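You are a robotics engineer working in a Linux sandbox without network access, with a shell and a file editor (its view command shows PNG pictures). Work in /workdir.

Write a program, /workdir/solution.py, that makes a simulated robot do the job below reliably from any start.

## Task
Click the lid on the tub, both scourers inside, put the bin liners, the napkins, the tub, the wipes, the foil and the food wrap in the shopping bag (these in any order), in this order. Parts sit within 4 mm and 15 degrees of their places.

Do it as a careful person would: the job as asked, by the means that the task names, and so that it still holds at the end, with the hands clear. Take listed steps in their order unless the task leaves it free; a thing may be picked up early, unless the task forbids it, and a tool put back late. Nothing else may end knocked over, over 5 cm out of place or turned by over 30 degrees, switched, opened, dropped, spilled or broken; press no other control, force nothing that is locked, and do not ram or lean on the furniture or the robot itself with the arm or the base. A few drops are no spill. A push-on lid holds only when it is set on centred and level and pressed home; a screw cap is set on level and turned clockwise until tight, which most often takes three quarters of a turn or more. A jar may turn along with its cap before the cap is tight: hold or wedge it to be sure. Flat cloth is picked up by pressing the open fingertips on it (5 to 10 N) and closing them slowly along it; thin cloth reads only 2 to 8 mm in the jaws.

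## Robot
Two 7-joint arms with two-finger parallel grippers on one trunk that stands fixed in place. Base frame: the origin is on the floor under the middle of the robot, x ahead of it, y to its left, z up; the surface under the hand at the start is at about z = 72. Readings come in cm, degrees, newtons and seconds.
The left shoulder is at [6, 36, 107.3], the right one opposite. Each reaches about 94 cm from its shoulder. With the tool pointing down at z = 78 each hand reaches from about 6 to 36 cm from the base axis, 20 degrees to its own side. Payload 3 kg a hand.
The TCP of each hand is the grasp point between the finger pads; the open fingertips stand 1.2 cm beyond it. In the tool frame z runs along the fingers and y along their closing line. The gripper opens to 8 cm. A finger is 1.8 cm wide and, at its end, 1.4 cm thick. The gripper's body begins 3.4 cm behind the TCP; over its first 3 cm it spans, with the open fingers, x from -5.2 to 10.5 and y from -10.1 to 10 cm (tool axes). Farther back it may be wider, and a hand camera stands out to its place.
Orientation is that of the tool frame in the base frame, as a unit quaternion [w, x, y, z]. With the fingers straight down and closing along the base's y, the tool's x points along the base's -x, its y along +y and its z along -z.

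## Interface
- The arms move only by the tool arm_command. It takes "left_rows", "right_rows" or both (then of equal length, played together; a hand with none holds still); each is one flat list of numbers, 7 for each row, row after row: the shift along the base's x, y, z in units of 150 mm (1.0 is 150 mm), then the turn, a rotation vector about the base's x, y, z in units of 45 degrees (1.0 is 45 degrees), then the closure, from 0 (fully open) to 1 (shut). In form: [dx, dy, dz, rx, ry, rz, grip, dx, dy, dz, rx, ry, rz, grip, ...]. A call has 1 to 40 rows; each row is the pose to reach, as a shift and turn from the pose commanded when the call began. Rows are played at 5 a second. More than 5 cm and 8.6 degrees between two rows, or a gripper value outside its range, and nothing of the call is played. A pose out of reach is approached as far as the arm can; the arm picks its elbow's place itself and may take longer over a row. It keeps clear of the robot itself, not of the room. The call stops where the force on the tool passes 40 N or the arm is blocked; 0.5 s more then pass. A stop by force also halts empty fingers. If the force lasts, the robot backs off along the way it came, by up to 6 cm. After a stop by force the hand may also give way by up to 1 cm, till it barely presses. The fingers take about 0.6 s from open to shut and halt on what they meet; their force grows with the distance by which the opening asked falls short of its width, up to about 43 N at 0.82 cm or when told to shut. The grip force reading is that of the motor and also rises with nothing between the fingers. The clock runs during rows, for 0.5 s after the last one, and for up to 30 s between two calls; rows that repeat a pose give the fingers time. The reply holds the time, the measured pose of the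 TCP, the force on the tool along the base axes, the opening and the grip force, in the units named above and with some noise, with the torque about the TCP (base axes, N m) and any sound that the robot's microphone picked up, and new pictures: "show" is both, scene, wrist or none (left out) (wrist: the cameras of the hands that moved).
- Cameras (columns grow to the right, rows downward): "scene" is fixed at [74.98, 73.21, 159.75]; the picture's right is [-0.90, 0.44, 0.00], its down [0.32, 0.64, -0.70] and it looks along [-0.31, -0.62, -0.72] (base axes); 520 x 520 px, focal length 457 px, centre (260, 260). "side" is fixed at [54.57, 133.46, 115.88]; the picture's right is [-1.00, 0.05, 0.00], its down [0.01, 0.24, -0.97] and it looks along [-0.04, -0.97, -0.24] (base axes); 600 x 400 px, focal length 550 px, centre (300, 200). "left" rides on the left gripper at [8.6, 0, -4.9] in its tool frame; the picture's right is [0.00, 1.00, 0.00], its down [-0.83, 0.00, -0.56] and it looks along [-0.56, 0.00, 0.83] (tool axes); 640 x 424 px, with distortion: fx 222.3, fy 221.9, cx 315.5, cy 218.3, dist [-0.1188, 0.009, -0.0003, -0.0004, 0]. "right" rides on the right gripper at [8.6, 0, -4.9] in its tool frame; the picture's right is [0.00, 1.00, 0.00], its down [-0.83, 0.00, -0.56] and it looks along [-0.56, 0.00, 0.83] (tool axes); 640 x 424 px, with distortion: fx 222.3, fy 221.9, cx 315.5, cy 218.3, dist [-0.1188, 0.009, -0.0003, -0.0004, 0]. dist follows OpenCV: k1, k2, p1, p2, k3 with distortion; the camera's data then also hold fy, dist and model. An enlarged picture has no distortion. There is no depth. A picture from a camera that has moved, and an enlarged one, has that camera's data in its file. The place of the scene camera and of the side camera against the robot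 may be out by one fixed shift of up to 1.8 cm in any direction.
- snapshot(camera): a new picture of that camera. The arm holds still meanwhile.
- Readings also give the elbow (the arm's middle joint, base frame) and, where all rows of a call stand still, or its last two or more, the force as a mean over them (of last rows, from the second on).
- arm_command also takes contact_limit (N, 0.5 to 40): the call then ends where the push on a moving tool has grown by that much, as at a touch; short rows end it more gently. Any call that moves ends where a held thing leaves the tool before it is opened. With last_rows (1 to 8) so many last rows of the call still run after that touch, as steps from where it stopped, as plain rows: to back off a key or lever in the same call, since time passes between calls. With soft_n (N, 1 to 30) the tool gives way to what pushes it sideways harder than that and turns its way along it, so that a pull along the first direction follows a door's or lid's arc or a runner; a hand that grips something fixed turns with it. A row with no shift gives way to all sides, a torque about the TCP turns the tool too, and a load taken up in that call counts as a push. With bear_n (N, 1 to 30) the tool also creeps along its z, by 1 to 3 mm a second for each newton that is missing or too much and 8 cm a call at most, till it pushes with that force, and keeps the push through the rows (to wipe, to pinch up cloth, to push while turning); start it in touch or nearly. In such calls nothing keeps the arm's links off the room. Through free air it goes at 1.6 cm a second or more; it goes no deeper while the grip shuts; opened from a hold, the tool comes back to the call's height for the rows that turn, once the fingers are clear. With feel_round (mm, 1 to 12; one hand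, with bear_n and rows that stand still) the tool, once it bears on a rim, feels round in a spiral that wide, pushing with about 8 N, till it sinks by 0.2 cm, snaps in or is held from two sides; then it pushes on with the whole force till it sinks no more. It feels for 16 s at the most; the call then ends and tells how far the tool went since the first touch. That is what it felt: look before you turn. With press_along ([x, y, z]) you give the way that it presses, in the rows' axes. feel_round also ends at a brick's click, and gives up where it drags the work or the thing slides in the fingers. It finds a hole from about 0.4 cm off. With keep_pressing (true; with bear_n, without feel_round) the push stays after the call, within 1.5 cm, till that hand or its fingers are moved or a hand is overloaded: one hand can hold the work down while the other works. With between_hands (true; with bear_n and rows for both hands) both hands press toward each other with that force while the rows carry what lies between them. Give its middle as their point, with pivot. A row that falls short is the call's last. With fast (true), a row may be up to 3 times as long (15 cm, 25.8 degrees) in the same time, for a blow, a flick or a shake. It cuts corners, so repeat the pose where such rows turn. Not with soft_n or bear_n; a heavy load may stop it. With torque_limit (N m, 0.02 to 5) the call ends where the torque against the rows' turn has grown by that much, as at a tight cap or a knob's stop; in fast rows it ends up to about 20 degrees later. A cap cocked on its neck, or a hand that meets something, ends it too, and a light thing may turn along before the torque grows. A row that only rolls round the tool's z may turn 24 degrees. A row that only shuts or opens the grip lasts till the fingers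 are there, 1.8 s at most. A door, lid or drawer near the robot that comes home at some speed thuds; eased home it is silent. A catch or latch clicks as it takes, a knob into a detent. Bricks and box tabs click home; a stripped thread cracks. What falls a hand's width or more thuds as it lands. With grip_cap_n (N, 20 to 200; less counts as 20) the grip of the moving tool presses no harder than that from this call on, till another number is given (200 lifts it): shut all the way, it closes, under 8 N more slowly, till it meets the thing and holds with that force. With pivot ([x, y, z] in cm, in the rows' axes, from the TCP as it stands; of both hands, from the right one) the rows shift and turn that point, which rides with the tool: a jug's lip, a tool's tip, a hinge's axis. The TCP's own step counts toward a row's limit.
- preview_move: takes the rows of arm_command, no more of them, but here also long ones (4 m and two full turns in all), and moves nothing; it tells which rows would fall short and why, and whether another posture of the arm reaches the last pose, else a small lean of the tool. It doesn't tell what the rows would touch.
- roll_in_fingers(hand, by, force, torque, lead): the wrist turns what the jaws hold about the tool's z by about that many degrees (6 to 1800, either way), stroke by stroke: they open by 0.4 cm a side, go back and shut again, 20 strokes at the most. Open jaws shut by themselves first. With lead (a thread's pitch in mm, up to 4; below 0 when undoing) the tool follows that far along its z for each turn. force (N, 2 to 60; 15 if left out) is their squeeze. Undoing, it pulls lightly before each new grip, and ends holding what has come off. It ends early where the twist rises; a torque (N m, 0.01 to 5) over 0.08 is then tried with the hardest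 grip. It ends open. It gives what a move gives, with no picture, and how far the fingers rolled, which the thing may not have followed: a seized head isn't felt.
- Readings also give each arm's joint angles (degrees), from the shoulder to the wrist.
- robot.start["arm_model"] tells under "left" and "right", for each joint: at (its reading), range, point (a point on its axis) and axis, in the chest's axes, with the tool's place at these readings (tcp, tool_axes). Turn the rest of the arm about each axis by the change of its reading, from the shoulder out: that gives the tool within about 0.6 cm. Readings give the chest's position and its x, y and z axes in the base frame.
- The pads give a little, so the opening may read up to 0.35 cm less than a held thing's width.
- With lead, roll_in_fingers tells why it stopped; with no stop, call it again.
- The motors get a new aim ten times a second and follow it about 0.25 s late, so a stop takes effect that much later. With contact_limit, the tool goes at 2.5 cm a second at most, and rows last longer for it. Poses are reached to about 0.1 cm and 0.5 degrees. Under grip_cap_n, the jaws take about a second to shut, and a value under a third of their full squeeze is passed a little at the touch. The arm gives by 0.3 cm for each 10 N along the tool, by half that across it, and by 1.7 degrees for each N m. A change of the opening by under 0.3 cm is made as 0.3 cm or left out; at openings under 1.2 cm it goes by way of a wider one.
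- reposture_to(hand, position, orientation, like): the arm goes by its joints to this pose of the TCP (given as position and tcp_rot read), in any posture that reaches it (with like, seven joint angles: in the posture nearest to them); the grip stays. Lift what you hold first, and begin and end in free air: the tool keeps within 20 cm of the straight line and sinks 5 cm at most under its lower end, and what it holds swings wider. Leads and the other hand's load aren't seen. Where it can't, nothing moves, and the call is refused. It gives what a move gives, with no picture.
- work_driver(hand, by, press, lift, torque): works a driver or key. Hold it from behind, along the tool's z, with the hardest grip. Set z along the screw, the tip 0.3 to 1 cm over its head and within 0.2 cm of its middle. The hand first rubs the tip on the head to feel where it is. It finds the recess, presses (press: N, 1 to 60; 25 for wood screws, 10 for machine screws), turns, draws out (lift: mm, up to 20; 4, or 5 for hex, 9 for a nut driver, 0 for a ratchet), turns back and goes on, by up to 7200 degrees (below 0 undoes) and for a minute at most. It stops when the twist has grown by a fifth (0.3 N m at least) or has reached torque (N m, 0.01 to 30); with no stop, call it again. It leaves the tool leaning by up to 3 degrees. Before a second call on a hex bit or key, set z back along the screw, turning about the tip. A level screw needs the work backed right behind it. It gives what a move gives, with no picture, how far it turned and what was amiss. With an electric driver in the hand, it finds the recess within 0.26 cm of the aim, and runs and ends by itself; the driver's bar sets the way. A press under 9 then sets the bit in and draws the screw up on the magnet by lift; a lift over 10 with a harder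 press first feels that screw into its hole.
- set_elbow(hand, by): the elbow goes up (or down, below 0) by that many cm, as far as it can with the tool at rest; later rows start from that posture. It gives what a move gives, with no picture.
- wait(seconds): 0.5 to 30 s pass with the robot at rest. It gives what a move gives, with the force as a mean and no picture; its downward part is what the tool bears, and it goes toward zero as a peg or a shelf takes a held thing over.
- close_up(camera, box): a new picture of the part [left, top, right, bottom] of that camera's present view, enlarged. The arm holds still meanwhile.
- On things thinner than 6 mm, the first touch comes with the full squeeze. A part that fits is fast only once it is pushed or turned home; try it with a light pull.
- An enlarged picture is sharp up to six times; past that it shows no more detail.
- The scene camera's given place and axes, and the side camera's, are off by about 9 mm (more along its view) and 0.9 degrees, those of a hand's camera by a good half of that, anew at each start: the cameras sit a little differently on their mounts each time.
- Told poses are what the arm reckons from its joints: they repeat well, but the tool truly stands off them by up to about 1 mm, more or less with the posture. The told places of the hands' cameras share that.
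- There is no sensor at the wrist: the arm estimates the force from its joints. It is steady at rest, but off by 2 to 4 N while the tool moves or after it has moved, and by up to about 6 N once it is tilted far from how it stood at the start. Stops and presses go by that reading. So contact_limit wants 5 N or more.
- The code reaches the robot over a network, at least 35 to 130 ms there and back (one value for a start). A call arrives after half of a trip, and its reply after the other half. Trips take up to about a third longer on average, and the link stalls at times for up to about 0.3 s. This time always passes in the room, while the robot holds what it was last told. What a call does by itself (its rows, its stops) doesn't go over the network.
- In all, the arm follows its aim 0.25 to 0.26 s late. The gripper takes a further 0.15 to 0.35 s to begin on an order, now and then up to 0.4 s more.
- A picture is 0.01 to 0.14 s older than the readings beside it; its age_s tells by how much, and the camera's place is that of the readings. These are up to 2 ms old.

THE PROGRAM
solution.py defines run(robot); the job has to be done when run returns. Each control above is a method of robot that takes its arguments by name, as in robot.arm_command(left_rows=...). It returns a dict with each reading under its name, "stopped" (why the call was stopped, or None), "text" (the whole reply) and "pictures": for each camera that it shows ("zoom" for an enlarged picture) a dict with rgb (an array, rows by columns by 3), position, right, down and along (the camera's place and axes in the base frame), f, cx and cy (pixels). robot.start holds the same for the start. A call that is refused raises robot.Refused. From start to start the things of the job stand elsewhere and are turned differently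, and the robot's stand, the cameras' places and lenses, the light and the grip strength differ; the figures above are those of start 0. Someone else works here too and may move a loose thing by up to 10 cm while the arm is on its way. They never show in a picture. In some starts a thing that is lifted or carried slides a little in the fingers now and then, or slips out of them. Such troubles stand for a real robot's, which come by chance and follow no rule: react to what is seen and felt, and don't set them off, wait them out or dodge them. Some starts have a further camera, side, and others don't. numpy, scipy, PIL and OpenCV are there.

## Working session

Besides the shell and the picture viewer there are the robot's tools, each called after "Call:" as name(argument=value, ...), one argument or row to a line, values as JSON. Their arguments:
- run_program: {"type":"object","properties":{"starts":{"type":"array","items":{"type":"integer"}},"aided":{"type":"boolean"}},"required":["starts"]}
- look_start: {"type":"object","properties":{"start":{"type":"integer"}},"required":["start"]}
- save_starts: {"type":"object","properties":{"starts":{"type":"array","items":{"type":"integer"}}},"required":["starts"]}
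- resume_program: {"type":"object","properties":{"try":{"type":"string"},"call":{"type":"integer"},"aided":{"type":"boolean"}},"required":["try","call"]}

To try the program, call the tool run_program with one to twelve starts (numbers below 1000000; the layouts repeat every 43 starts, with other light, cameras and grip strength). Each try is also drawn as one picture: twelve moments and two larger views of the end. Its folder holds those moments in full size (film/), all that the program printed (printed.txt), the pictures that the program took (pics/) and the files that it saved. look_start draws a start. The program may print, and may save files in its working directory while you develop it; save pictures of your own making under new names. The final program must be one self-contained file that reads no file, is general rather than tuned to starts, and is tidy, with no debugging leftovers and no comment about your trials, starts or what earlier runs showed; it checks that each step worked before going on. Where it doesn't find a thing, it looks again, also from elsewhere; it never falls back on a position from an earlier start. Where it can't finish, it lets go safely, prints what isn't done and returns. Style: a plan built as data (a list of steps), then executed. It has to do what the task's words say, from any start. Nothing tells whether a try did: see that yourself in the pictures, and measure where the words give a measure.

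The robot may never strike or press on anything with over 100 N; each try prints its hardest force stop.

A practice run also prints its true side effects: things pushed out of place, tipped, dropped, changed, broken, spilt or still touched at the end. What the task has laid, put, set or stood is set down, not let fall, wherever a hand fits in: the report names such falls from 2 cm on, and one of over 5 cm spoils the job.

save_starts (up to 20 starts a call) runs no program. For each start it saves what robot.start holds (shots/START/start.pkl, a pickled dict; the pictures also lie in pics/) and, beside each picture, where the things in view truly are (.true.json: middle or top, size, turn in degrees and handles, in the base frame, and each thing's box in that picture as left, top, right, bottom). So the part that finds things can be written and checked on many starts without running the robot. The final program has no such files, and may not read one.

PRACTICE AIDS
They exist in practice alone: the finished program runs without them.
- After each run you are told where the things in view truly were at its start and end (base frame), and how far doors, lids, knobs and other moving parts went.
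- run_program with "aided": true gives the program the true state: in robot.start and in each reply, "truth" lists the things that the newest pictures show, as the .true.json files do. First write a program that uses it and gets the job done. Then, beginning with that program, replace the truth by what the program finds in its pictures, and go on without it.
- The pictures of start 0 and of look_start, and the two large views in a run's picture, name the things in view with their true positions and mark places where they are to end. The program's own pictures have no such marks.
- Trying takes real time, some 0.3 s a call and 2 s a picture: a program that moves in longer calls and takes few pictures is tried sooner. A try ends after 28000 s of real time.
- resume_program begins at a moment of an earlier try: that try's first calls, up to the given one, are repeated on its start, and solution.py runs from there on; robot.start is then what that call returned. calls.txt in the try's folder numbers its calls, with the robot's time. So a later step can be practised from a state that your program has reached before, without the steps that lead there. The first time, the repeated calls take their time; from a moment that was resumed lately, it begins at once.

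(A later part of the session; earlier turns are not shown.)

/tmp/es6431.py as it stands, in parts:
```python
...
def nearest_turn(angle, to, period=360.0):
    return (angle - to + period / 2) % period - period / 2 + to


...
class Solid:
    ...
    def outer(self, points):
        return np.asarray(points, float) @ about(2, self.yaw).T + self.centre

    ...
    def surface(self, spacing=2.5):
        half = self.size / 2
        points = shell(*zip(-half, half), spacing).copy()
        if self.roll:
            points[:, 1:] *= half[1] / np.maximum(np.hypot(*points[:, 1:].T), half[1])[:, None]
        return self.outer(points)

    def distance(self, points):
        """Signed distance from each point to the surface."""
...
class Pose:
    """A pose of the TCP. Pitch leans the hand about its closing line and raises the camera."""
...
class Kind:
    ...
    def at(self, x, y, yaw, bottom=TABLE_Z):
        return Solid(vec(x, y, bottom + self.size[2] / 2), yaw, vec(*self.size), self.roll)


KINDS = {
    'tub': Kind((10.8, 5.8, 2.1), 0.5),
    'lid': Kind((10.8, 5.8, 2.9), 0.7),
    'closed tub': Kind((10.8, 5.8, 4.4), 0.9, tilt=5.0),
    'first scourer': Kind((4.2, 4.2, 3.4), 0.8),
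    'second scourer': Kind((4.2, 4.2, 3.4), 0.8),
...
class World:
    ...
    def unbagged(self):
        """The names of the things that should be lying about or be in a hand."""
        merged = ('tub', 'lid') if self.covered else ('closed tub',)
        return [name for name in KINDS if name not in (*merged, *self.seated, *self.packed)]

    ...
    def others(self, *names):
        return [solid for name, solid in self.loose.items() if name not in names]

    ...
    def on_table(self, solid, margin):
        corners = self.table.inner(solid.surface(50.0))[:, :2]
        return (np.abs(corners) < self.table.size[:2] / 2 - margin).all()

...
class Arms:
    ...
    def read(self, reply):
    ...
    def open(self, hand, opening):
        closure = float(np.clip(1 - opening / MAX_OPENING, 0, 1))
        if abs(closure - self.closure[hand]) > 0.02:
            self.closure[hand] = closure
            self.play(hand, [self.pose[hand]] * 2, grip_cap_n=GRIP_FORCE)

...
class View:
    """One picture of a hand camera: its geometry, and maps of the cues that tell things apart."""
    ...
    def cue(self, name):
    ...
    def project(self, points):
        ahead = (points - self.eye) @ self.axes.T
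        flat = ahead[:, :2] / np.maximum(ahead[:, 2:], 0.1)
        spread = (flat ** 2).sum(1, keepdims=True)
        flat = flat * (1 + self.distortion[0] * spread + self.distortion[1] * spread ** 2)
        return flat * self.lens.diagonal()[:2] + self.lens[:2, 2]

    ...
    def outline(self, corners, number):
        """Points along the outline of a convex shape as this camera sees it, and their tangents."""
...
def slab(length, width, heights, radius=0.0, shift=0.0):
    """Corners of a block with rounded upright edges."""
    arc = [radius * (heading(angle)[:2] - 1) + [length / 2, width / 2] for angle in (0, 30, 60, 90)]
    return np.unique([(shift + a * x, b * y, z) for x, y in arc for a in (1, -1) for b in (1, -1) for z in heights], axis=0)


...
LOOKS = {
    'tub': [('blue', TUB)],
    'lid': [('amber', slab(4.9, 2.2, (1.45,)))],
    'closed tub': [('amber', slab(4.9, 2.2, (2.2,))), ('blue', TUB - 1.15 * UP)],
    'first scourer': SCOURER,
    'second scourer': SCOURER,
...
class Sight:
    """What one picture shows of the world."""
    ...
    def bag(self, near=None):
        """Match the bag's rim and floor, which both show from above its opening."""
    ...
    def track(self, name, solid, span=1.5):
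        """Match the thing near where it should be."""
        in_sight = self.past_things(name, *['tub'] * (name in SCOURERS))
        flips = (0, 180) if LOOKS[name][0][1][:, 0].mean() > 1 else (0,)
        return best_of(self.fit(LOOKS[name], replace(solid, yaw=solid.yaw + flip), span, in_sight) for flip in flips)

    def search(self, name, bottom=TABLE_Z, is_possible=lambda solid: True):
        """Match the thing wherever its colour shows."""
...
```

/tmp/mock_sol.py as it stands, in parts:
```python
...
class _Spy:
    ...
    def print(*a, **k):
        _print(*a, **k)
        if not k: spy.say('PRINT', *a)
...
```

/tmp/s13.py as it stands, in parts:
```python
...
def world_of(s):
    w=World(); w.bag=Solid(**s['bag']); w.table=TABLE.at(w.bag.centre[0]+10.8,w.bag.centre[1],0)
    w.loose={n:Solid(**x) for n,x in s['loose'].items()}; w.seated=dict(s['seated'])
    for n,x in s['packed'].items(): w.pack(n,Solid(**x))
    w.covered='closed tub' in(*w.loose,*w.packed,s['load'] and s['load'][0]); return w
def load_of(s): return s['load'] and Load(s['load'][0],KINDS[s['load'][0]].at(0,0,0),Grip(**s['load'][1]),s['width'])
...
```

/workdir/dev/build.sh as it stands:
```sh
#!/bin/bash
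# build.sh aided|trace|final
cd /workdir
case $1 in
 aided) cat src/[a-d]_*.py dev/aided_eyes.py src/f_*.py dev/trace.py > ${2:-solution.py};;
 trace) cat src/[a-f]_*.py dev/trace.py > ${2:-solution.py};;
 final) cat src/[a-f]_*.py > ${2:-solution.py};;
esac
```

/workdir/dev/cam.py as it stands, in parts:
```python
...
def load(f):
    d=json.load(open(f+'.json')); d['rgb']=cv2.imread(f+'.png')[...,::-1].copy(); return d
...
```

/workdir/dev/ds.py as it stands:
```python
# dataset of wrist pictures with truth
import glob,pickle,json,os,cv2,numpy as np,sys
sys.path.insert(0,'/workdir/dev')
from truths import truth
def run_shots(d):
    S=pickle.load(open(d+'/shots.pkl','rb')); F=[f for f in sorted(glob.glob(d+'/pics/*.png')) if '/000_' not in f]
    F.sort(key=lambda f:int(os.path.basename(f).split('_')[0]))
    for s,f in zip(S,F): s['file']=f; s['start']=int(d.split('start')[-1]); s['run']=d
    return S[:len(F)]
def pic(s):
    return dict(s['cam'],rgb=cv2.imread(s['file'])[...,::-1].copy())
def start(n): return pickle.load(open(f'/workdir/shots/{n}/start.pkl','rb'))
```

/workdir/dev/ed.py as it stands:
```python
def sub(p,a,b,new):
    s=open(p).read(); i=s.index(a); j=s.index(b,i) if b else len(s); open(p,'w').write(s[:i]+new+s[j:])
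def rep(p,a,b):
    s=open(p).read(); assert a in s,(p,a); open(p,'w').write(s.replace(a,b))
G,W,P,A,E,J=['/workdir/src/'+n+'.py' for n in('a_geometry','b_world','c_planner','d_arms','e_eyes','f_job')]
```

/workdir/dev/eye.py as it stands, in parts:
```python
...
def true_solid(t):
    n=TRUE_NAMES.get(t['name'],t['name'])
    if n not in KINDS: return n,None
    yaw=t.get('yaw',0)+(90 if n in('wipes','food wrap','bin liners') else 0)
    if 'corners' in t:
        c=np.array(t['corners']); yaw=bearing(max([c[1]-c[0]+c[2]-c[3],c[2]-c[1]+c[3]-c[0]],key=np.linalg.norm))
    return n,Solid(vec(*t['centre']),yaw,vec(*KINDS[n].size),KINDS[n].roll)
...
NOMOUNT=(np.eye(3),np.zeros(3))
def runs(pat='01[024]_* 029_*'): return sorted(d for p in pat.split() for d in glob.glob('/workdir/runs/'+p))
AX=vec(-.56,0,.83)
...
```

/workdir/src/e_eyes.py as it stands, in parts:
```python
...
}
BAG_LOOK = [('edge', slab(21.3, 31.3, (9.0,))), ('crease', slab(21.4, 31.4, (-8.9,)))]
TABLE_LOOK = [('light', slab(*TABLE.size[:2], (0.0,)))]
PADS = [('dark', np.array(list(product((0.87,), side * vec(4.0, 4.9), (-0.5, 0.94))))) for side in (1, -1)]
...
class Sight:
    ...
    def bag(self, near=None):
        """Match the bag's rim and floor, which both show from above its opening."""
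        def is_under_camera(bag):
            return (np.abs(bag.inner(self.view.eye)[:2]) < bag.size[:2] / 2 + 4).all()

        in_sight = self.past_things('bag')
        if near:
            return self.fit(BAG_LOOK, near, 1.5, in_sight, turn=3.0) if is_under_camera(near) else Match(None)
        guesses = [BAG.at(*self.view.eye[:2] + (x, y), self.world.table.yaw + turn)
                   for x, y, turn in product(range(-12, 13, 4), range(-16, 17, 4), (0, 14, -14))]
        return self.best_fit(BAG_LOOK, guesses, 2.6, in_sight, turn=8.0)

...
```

```bash
cd /workdir; export OMP_NUM_THREADS=1; python3 - <<'E'
exec(open('/workdir/dev/ed.py').read())
sub(E,"BAG_LOOK =","TABLE_LOOK","BAG_LOOK = [('light', slab(19.9, 30.1, (-8.9,))), ('crease', slab(20.6, 30.8, (-8.9,)))]\n")
rep(E,"Match the bag's rim and floor, which both show from above its opening.","Match the bag's floor, which shows from above the opening and keeps its shape.")
E
sed -n '/^def world_of/,/^def load_of/p' /tmp/s13.py >> dev/eye.py
cat > /tmp/s16.py <<'E'
exec(open('/workdir/dev/eye.py').read())
MT=pickle.load(open('/tmp/mounts.pkl','rb')); R=[]
S_=[s for d in runs() for s in run_shots(d) if s['bag'] and s['truth']][int(sys.argv[1])::10]
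for s in S_:
    w=world_of(s); TT=[true_solid(t) for t in s['truth']]
    v=View(pic(s),Pose(**s['pose']),MT[s['start'],s['hand']]); S=Sight(v,w,s['width'],load_of(s))
    for name in w.unbagged():
        if s['load'] and s['load'][0]==name: continue
        key={'second scourer':'first scourer','closed tub':'tub'}.get(name,name); cand=[so for n,so in TT if n==key and abs(so.bottom-72)<.3]
        old=w.loose.pop(name,None); t0=time.time()
        m=S.search(name,is_possible=lambda so:all(o.distance(so.centre)>1 for o in w.others()) and w.on_table(so,-1) and w.bag.distance(so.centre)>1); dt=time.time()-t0
        if old: w.loose[name]=old
        if old and cand: cand=[min(cand,key=lambda so:np.linalg.norm(so.centre-old.centre))]
        so=cand[0] if cand else old
        if so is None: continue
        so=KINDS[name].at(*so.centre[:2],so.yaw); tr=S.track(name,so)
        err=np.linalg.norm((m.solid.centre-so.centre)[:2]) if m.solid else 99; ye=abs(nearest_turn(m.solid.yaw-so.yaw,0,180)) if m.solid and 'scour' not in name else 0
        R.append(dict(name=name,file=s['file'],merit=m.merit,seen=m.seen,err=err,ye=ye,dist=np.linalg.norm(v.eye-so.centre),tm=tr.merit,ts=tr.seen,te=np.linalg.norm((tr.solid.centre-so.centre)[:2]) if tr.solid else 9,dt=dt,at=m.solid and m.solid.centre,true=so.centre))
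pickle.dump(R,open(f'/tmp/R{sys.argv[1]}.pkl','wb'))
E
cat > /tmp/s17.py <<'E'
import pickle,numpy as np
np.set_printoptions(precision=2,suppress=True,linewidth=200)
R=sum((pickle.load(open(f'/tmp/R{i}.pkl','rb')) for i in(0,3)),[])
for n in sorted({r['name'] for r in R}):
    L=[r for r in R if r['name']==n]; vis=[r for r in L if r['ts']>.8 and r['dist']<55]; ok=[r for r in vis if r['err']<1 and r['merit']>.6]
    print(f"{n:15} n{len(L)} vis{len(vis)} found{len(ok)} merit",np.percentile([r['tm'] for r in vis],[2,10,50]),'err',np.percentile([r['err'] for r in ok],[50,90]),'time',np.mean([r['dt'] for r in L]).round(2))
    for r in L:
        if r['merit']>.55 and (r['err']>1.2 or r['ye']>12): print('    FALSE',r['file'][14:],*[f'{k}={r[k]:.2f}' for k in('merit','seen','err','ye','dist','tm','ts')],r['at'][:2])
    for r in vis:
        if r not in ok and not(r['merit']>.55 and r['err']>1.2): print('    MISS',r['file'][14:],*[f'{k}={r[k]:.2f}' for k in('merit','err','dist','tm','ts','te')])
E
python3 /tmp/s16.py 0 & python3 /tmp/s16.py 3; wait; python3 /tmp/s17.py | cut -c1-170 | head -120
```

```text
bin liners      n142 vis40 found33 merit [0.36 0.67 0.8 ] err [0.24 0.44] time 0.22
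    FALSE 010_start0/pics/004_left.png merit=0.88 seen=1.00 err=0.33 ye=89.72 dist=45.93 tm=0.39 ts=1.00 [46.29 45.51]
    FALSE 010_start10/pics/128_left.png merit=0.82 seen=0.95 err=1.47 ye=25.47 dist=41.09 tm=0.77 ts=0.68 [62.01 76.15]
    FALSE 010_start27/pics/044_left.png merit=0.80 seen=0.50 err=1.93 ye=78.69 dist=29.13 tm=0.72 ts=0.38 [ 78.07 -12.43]
    FALSE 010_start3/pics/142_left.png merit=0.88 seen=1.00 err=0.44 ye=89.98 dist=49.87 tm=0.27 ts=1.00 [71.23  6.27]
    FALSE 010_start8/pics/044_left.png merit=0.68 seen=0.23 err=4.30 ye=69.99 dist=20.12 tm=0.69 ts=0.23 [61.96 36.87]
    FALSE 012_start1/pics/146_left.png merit=0.63 seen=0.28 err=1.81 ye=33.27 dist=18.29 tm=0.66 ts=0.28 [55.03 20.79]
    FALSE 012_start3/pics/064_left.png merit=0.76 seen=1.00 err=0.51 ye=79.98 dist=31.78 tm=0.56 ts=1.00 [71.12  6.67]
    FALSE 012_start4/pics/080_left.png merit=0.61 seen=1.00 err=2.83 ye=51.84 dist=45.84 tm=0.73 ts=1.00 [91.37 32.08]
    FALSE 012_start4/pics/120_left.png merit=0.75 seen=0.57 err=2.77 ye=50.54 dist=44.95 tm=0.71 ts=0.55 [88.46 33.43]
    FALSE 012_start6/pics/014_left.png merit=0.65 seen=0.57 err=2.57 ye=76.44 dist=53.92 tm=0.69 ts=0.42 [78.85 13.85]
    FALSE 012_start6/pics/126_left.png merit=0.74 seen=0.53 err=2.35 ye=62.71 dist=34.10 tm=0.72 ts=0.53 [79.98 18.58]
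    FALSE 012_start8/pics/044_left.png merit=0.65 seen=0.22 err=0.93 ye=15.04 dist=20.13 tm=0.67 ts=0.20 [63.13 41.53]
    FALSE 014_start2/pics/064_left.png merit=0.70 seen=1.00 err=1.59 ye=3.50 dist=31.54 tm=0.62 ts=1.00 [87.46 20.16]
    FALSE 014_start4/pics/018_left.png merit=0.59 seen=0.77 err=4.07 ye=70.15 dist=50.28 tm=0.78 ts=0.62 [92.58 32.43]
    FALSE 029_start12/pics/045_left.png merit=0.70 seen=0.22 err=3.86 ye=76.30 dist=43.22 tm=0.42 ts=0.57 [77.41 16.06]
    FALSE 029_start12/pics/135_left.png merit=0.63 seen=0.38 err=2.43 ye=50.41 dist=25.90 tm=0.52 ts=0.67 [79.81 16.14]
    FALSE 029_start2/pics/016_left.png merit=0.74 seen=0.40 err=1.63 ye=11.09 dist=60.44 tm=0.75 ts=0.42 [87.73 20.64]
    FALSE 012_start1/pics/119_left.png merit=0.64 seen=0.28 err=1.74 ye=31.15 dist=19.86 tm=0.64 ts=0.22 [54.94 20.88]
    FALSE 012_start3/pics/009_right.png merit=0.67 seen=1.00 err=0.28 ye=87.73 dist=68.26 tm=0.47 ts=1.00 [71.44  6.73]
    FALSE 012_start4/pics/018_left.png merit=0.61 seen=0.78 err=4.14 ye=70.68 dist=50.30 tm=0.78 ts=0.63 [92.67 32.41]
    FALSE 012_start4/pics/094_left.png merit=0.75 seen=0.58 err=1.79 ye=6.28 dist=43.95 tm=0.75 ts=0.57 [87.52 31.84]
    FALSE 012_start4/pics/130_left.png merit=0.67 seen=0.55 err=3.04 ye=63.30 dist=45.76 tm=0.74 ts=0.63 [86.22 32.14]
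    FALSE 012_start6/pics/101_left.png merit=0.73 seen=0.73 err=1.99 ye=59.68 dist=33.46 tm=0.74 ts=0.50 [80.23 18.04]
    FALSE 012_start6/pics/144_left.png merit=0.76 seen=0.85 err=2.44 ye=7.18 dist=34.80 tm=0.76 ts=0.85 [77.47 18.21]
    FALSE 014_start14/pics/124_left.png merit=0.63 seen=0.33 err=3.58 ye=55.98 dist=31.82 tm=0.55 ts=0.42 [46.92 25.94]
    FALSE 014_start2/pics/091_left.png merit=0.74 seen=0.85 err=1.61 ye=1.22 dist=32.33 tm=0.74 ts=0.85 [87.47 20.23]
    FALSE 014_start4/pics/043_left.png merit=0.65 seen=0.73 err=2.47 ye=72.45 dist=29.73 tm=0.71 ts=0.92 [90.37 32.69]
    FALSE 014_start8/pics/068_left.png merit=0.57 seen=0.20 err=4.81 ye=66.12 dist=35.34 tm=0.37 ts=0.18 [58.89 40.92]
    FALSE 014_start9/pics/010_right.png merit=0.67 seen=0.23 err=3.08 ye=71.86 dist=92.37 tm=0.00 ts=0.00 [64.01 52.27]
    FALSE 029_start2/pics/043_left.png merit=0.76 seen=0.83 err=1.41 ye=0.52 dist=34.20 tm=0.76 ts=0.82 [87.61 20.08]
    MISS 014_start14/pics/018_left.png merit=0.47 err=1.90 dist=29.98 tm=0.68 ts=1.00 te=0.26
closed tub      n89 vis19 found1 merit [0.28 0.3  0.37] err [0.24 0.24] time 0.06
    MISS 010_start0/pics/456_left.png merit=0.35 err=0.31 dist=51.00 tm=0.35 ts=1.00 te=0.24
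    MISS 010_start1/pics/304_right.png merit=0.34 err=0.46 dist=14.99 tm=0.34 ts=1.00 te=0.45
    MISS 010_start10/pics/128_left.png merit=0.39 err=0.09 dist=15.69 tm=0.29 ts=1.00 te=0.61
    MISS 010_start17/pics/159_right.png merit=0.50 err=0.33 dist=52.96 tm=0.50 ts=0.84 te=0.32
    MISS 010_start27/pics/128_left.png merit=0.46 err=0.16 dist=16.50 tm=0.46 ts=1.00 te=0.17
    MISS 010_start3/pics/213_left.png merit=0.38 err=0.33 dist=43.47 tm=0.37 ts=1.00 te=0.28
    MISS 014_start1/pics/245_right.png merit=0.34 err=0.13 dist=30.59 tm=0.33 ts=1.00 te=0.12
    MISS 014_start14/pics/349_left.png merit=0.27 err=0.07 dist=30.53 tm=0.27 ts=1.00 te=0.03
    MISS 014_start9/pics/227_left.png merit=0.60 err=0.18 dist=27.40 tm=0.60 ts=1.00 te=0.18
    MISS 029_start12/pics/135_left.png merit=0.31 err=0.85 dist=14.60 tm=0.30 ts=1.00 te=0.83
    MISS 010_start0/pics/490_left.png merit=0.39 err=0.29 dist=51.00 tm=0.39 ts=1.00 te=0.26
    MISS 010_start14/pics/233_left.png merit=0.58 err=0.29 dist=51.28 tm=0.57 ts=0.82 te=0.32
    MISS 014_start1/pics/103_left.png merit=0.31 err=0.66 dist=15.12 tm=0.31 ts=1.00 te=0.67
    MISS 014_start17/pics/288_right.png merit=0.43 err=0.12 dist=15.12 tm=0.42 ts=1.00 te=0.12
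    MISS 014_start2/pics/091_left.png merit=0.31 err=0.75 dist=14.98 tm=0.31 ts=1.00 te=0.72
    MISS 014_start8/pics/237_right.png merit=0.39 err=0.26 dist=15.83 tm=0.38 ts=1.00 te=0.24
    MISS 029_start11/pics/125_left.png merit=0.55 err=0.08 dist=53.99 tm=0.55 ts=0.94 te=0.09
    MISS 029_start8/pics/252_right.png merit=0.36 err=0.11 dist=15.85 tm=0.36 ts=1.00 te=0.13
first scourer   n27 vis19 found19 merit [0.68 0.72 0.84] err [0.13 0.35] time 0.09
foil            n160 vis20 found19 merit [0.79 0.81 0.91] err [0.17 0.33] time 0.07
    FALSE 014_start14/pics/104_left.png merit=0.57 seen=0.17 err=3.22 ye=7.45 dist=77.75 tm=0.00 ts=0.00 [ 41.46 -37.67]
    FALSE 014_start2/pics/164_right.png merit=0.61 seen=0.30 err=16.75 ye=5.41 dist=38.78 tm=0.63 ts=0.26 [49.31 -9.65]
    FALSE 010_start0/pics/109_left.png merit=0.82 seen=0.81 err=1.22 ye=4.27 dist=59.21 tm=0.82 ts=0.82 [ 41.41 -35.59]
    FALSE 010_start14/pics/076_left.png merit=0.72 seen=0.58 err=26.53 ye=0.77 dist=63.41 tm=0.59 ts=0.57 [ 39.27 -14.24]
    FALSE 014_start4/pics/141_right.png merit=0.92 seen=0.70 err=16.59 ye=0.81 dist=18.25 tm=0.92 ts=0.93 [ 51.47 -17.32]
food wrap       n121 vis18 found18 merit [0.7  0.71 0.85] err [0.15 0.46] time 0.09
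    FALSE 014_start14/pics/209_left.png merit=0.79 seen=0.68 err=3.26 ye=0.94 dist=58.75 tm=0.65 ts=0.77 [ 50.96 -40.96]
lid             n69 vis42 found40 merit [0.6  0.74 0.93] err [0.16 0.29] time 0.09
    FALSE 010_start14/pics/154_right.png merit=0.68 seen=0.43 err=0.66 ye=64.37 dist=77.15 tm=0.66 ts=0.47 [68.25 24.52]
    MISS 010_start14/pics/118_right.png merit=0.57 err=0.28 dist=37.77 tm=0.54 ts=1.00 te=0.39
    MISS 010_start14/pics/076_left.png merit=0.00 err=99.00 dist=38.23 tm=0.61 ts=1.00 te=0.35
napkins         n236 vis64 found42 merit [0.37 0.45 0.65] err [0.22 0.44] time 0.16
    FALSE 014_start2/pics/164_right.png merit=0.62 seen=0.53 err=4.32 ye=0.93 dist=46.94 tm=0.46 ts=0.82 [ 82.82 -19.16]
    FALSE 010_start0/pics/490_left.png merit=0.55 seen=1.00 err=1.23 ye=2.91 dist=71.96 tm=0.55 ts=1.00 [ 78.3  -21.51]
    FALSE 010_start1/pics/430_right.png merit=0.63 seen=1.00 err=1.91 ye=23.72 dist=69.51 tm=0.58 ts=1.00 [ 60.56 -33.22]
    FALSE 010_start14/pics/233_left.png merit=0.58 seen=0.60 err=1.80 ye=2.62 dist=53.68 tm=0.57 ts=0.72 [ 70.57 -22.07]
    FALSE 029_start12/pics/176_right.png merit=0.57 seen=0.42 err=1.31 ye=2.34 dist=50.96 tm=0.57 ts=0.43 [ 83.99 -23.66]
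    MISS 010_start27/pics/044_left.png merit=0.52 err=2.44 dist=52.59 tm=0.50 ts=1.00 te=1.69
    MISS 010_start27/pics/128_left.png merit=0.46 err=4.23 dist=51.86 tm=0.37 ts=1.00 te=0.63
    MISS 010_start27/pics/277_right.png merit=0.56 err=0.14 dist=20.87 tm=0.56 ts=1.00 te=0.16
    MISS 010_start27/pics/367_right.png merit=0.44 err=0.24 dist=19.95 tm=0.44 ts=0.83 te=0.24
    MISS 012_start1/pics/046_left.png merit=0.45 err=2.92 dist=51.30 tm=0.43 ts=1.00 te=0.34
    MISS 014_start8/pics/140_left.png merit=0.54 err=0.73 dist=42.65 tm=0.54 ts=1.00 te=0.66
    MISS 029_start2/pics/183_right.png merit=0.46 err=0.12 dist=33.70 tm=0.45 ts=1.00 te=0.02
    MISS 029_start2/pics/269_left.png merit=0.46 err=0.35 dist=45.76 tm=0.45 ts=1.00 te=0.31
    MISS 029_start5/pics/198_right.png merit=0.48 err=0.49 dist=49.11 tm=0.48 ts=1.00 te=0.44
    MISS 029_start8/pics/148_left.png merit=0.54 err=0.79 dist=42.57 tm=0.54 ts=1.00 te=0.81
    MISS 010_start10/pics/150_left.png merit=0.54 err=0.12 dist=38.13 tm=0.54 ts=1.00 te=0.10
    MISS 010_start10/pics/225_left.png merit=0.57 err=0.21 dist=49.48 tm=0.56 ts=1.00 te=0.11
    MISS 010_start27/pics/069_left.png merit=0.48 err=3.88 dist=52.92 tm=0.36 ts=1.00 te=0.83
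    MISS 010_start27/pics/151_right.png merit=0.51 err=0.23 dist=48.59 tm=0.51 ts=1.00 te=0.30
    MISS 010_start3/pics/225_left.png merit=0.57 err=0.87 dist=39.08 tm=0.56 ts=1.00 te=0.64
    MISS 010_start3/pics/443_right.png merit=0.51 err=0.58 dist=15.44 tm=0.51 ts=1.00 te=0.51
    MISS 010_start3/pics/498_right.png merit=0.40 err=0.15 dist=14.47 tm=0.39 ts=1.00 te=0.16
    MISS 010_start3/pics/559_right.png merit=0.46 err=0.06 dist=14.53 tm=0.44 ts=1.00 te=0.09
    MISS 014_start9/pics/328_right.png merit=0.60 err=0.06 dist=19.06 tm=0.59 ts=0.83 te=0.04
    MISS 029_start2/pics/296_left.png merit=0.56 err=0.15 dist=48.40 tm=0.56 ts=1.00 te=0.17
    MISS 029_start5/pics/357_right.png merit=0.58 err=0.77 dist=51.72 tm=0.60 ts=1.00 te=0.73
second scourer  n49 vis29 found28 merit [0.57 0.66 0.82] err [0.17 0.45] time 0.09
    MISS 010_start14/pics/055_left.png merit=0.54 err=0.97 dist=43.06 tm=0.49 ts=1.00 te=0.84
tub             n93 vis43 found43 merit [0.86 0.88 0.92] err [0.14 0.28] time 0.23
    FALSE 010_start14/pics/076_left.png merit=0.56 seen=0.30 err=3.65 ye=84.91 dist=46.85 tm=0.81 ts=0.52 [78.3  10.36]
wipes           n261 vis82 found81 merit [0.61 0.73 0.9 ] err [0.24 0.43] time 0.12
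    FALSE 010_start0/pics/004_left.png merit=0.84 seen=0.57 err=1.20 ye=0.10 dist=86.28 tm=0.83 ts=0.55 [ 69.83 -42.33]
    FALSE 010_start27/pics/044_left.png merit=0.69 seen=0.28 err=7.17 ye=69.10 dist=74.19 tm=0.72 ts=0.28 [ 60.02 -58.87]
    FALSE 010_start1/pics/074_left.png merit=0.79 seen=0.43 err=2.11 ye=10.68 dist=68.50 tm=0.77 ts=0.38 [ 54.43 -54.69]
    FALSE 010_start3/pics/225_left.png merit=0.87 seen=0.70 err=2.01 ye=8.86 dist=64.25 tm=0.86 ts=0.63 [ 69.  -49.8]
    FALSE 014_start17/pics/028_left.png merit=0.59 seen=0.60 err=3.15 ye=79.54 dist=84.52 tm=0.50 ts=0.93 [ 53.25 -87.83]
    FALSE 014_start17/pics/105_left.png merit=0.71 seen=0.35 err=3.34 ye=1.81 dist=90.26 tm=0.69 ts=0.37 [ 57.05 -84.52]
    MISS 029_start5/pics/284_right.png merit=0.54 err=0.80 dist=43.46 tm=0.54 ts=1.00 te=0.67
```

```bash
cd /workdir; export OMP_NUM_THREADS=1; cat > dev/vis.py <<'E'
# vis.py name:file ... : picture crop | key cue, with the searched outline (red) 
exec(open('/workdir/dev/eye.py').read())
MT=pickle.load(open('/tmp/mounts.pkl','rb')); L=[]
for a in sys.argv[1:]:
    name,d,k=a.split(':'); s=[s for s in run_shots('/workdir/runs/'+d.replace('_','_start')) if f'/{k}_' in s['file']][0]; name=[n for n in KINDS if n.startswith(name)][0]
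    w=world_of(s); v=View(pic(s),Pose(**s['pose']),MT[s['start'],s['hand']]); S=Sight(v,w,s['width'],load_of(s)); old=w.loose.pop(name)
    m=S.search(name,is_possible=lambda so:all(o.distance(so.centre)>1 for o in w.others()) and w.on_table(so,-1) and w.bag.distance(so.centre)>1)
    im=(np.clip(v.rgb*.6,0,1)**.8*255).astype(np.uint8)[...,::-1].copy(); cue=cv2.cvtColor((v.cue(LOOKS[name][-1 if name=='closed tub' else 0][0])*255).astype(np.uint8),cv2.COLOR_GRAY2BGR)
    uv=v.project(np.vstack([old.surface(3)]+([m.solid.surface(3)] if m.solid else []))).clip(0,[640,424]); lo,hi=uv.min(0),uv.max(0); r=int((hi-lo).max()*1.4+10); k=300/r; c=(lo+hi)/2; P=[]
    for x in(im,cue):
        x=cv2.resize(cv2.getRectSubPix(x,(r,r),tuple(c)),(300,300),interpolation=cv2.INTER_CUBIC)
        if m.solid:
            for _,C in LOOKS[name]:
                for u in (v.project(v.outline(m.solid.outer(C),60)[0])-c)*k+150: cv2.circle(x,tuple(u.astype(int)),1,(0,0,255),-1)
        P.append(x)
    cv2.putText(P[0],f'{a} {m.merit:.2f}',(3,14),0,.5,(0,255,255),1); L.append(np.hstack(P))
while len(L)%3: L.append(L[0]*0)
cv2.imwrite('/tmp/a.png',np.vstack([np.hstack(L[i:i+3]) for i in range(0,len(L),3)]))
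E
python3 dev/vis.py bin:012_4:080 bin:014_2:064 bin:014_14:018 bin:012_6:144 nap:010_27:044 nap:029_2:183 nap:010_3:498 nap:029_5:198 nap:010_10:150 closed:014_1:245 closed:029_12:135 closed:029_8:252 foil:014_4:141 foil:010_14:076 lid:010_14:076
```

```text
Traceback (most recent call last):
  File "/workdir/dev/vis.py", line 14, in <module>
    for u in (v.project(v.outline(m.solid.outer(C),60)[0])-c)*k+150: cv2.circle(x,tuple(u.astype(int)),1,(0,0,255),-1)
                                                                     ~~~~~~~~~~^^^^^^^^^^^^^^^^^^^^^^^^^^^^^^^^^^^^^^^
cv2.error: OpenCV(4.12.0) :-1: error: (-5:Bad argument) in function 'circle'
> Overload resolution failed:
>  - Can't parse 'center'. Sequence item with index 0 has a wrong type
>  - Can't parse 'center'. Sequence item with index 0 has a wrong type
```

View /tmp/a.png

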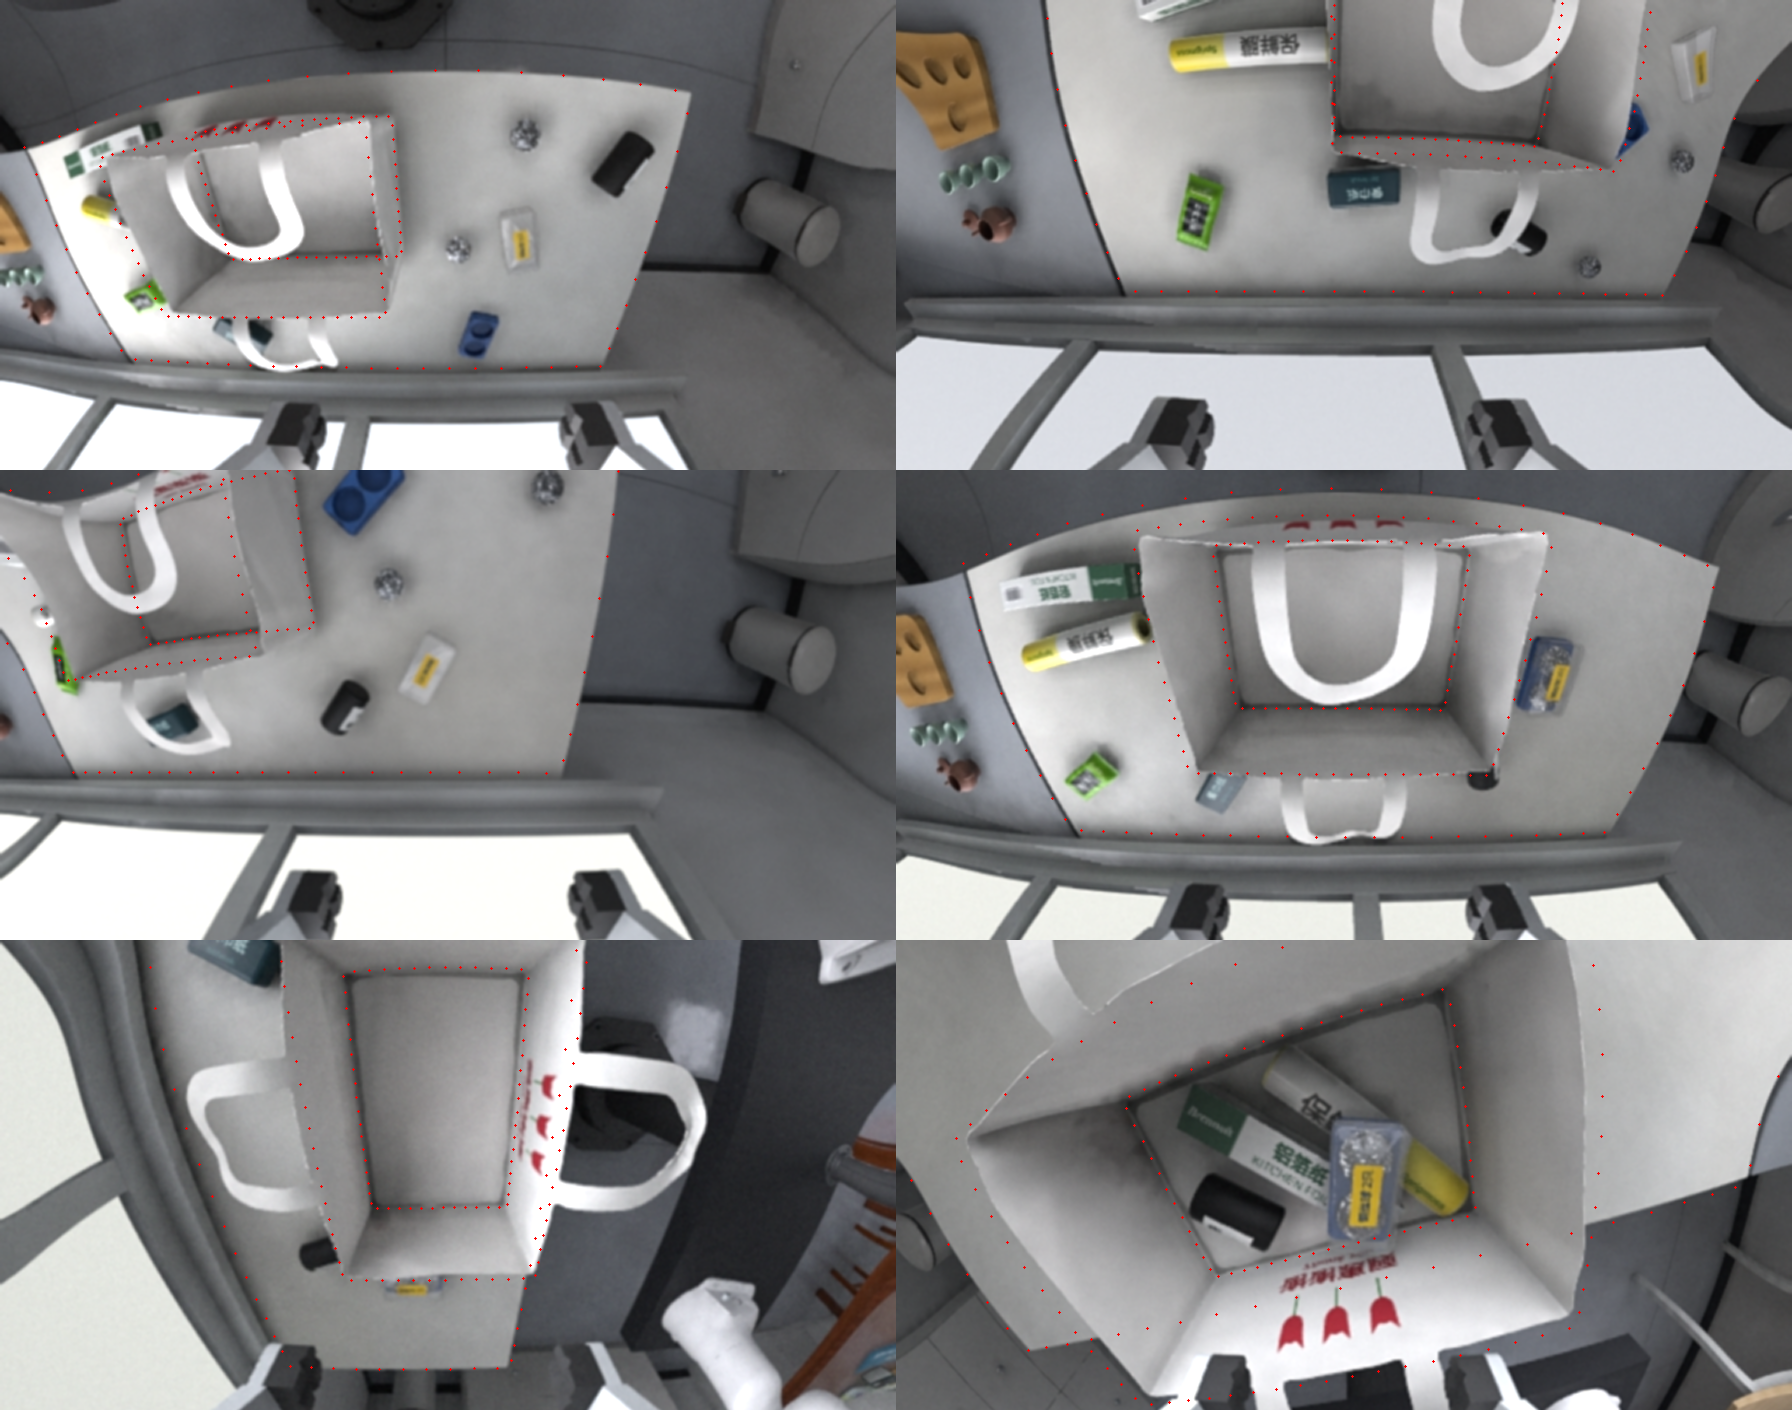

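```bash
cd /workdir; export OMP_NUM_THREADS=1; sed -i 's/tuple(u.astype(int))/tuple(int(q) for q in u.clip(-9,999))/' dev/vis.py; rm /tmp/a.png
python3 dev/vis.py bin:012_4:080 bin:014_2:064 bin:014_14:018 bin:012_6:144 nap:010_27:044 nap:029_2:183 nap:010_3:498 nap:029_5:198 nap:010_10:150 closed:014_1:245 closed:029_12:135 closed:029_8:252 foil:014_4:141 foil:010_14:076 lid:010_14:076
```

```text
(no output)
```

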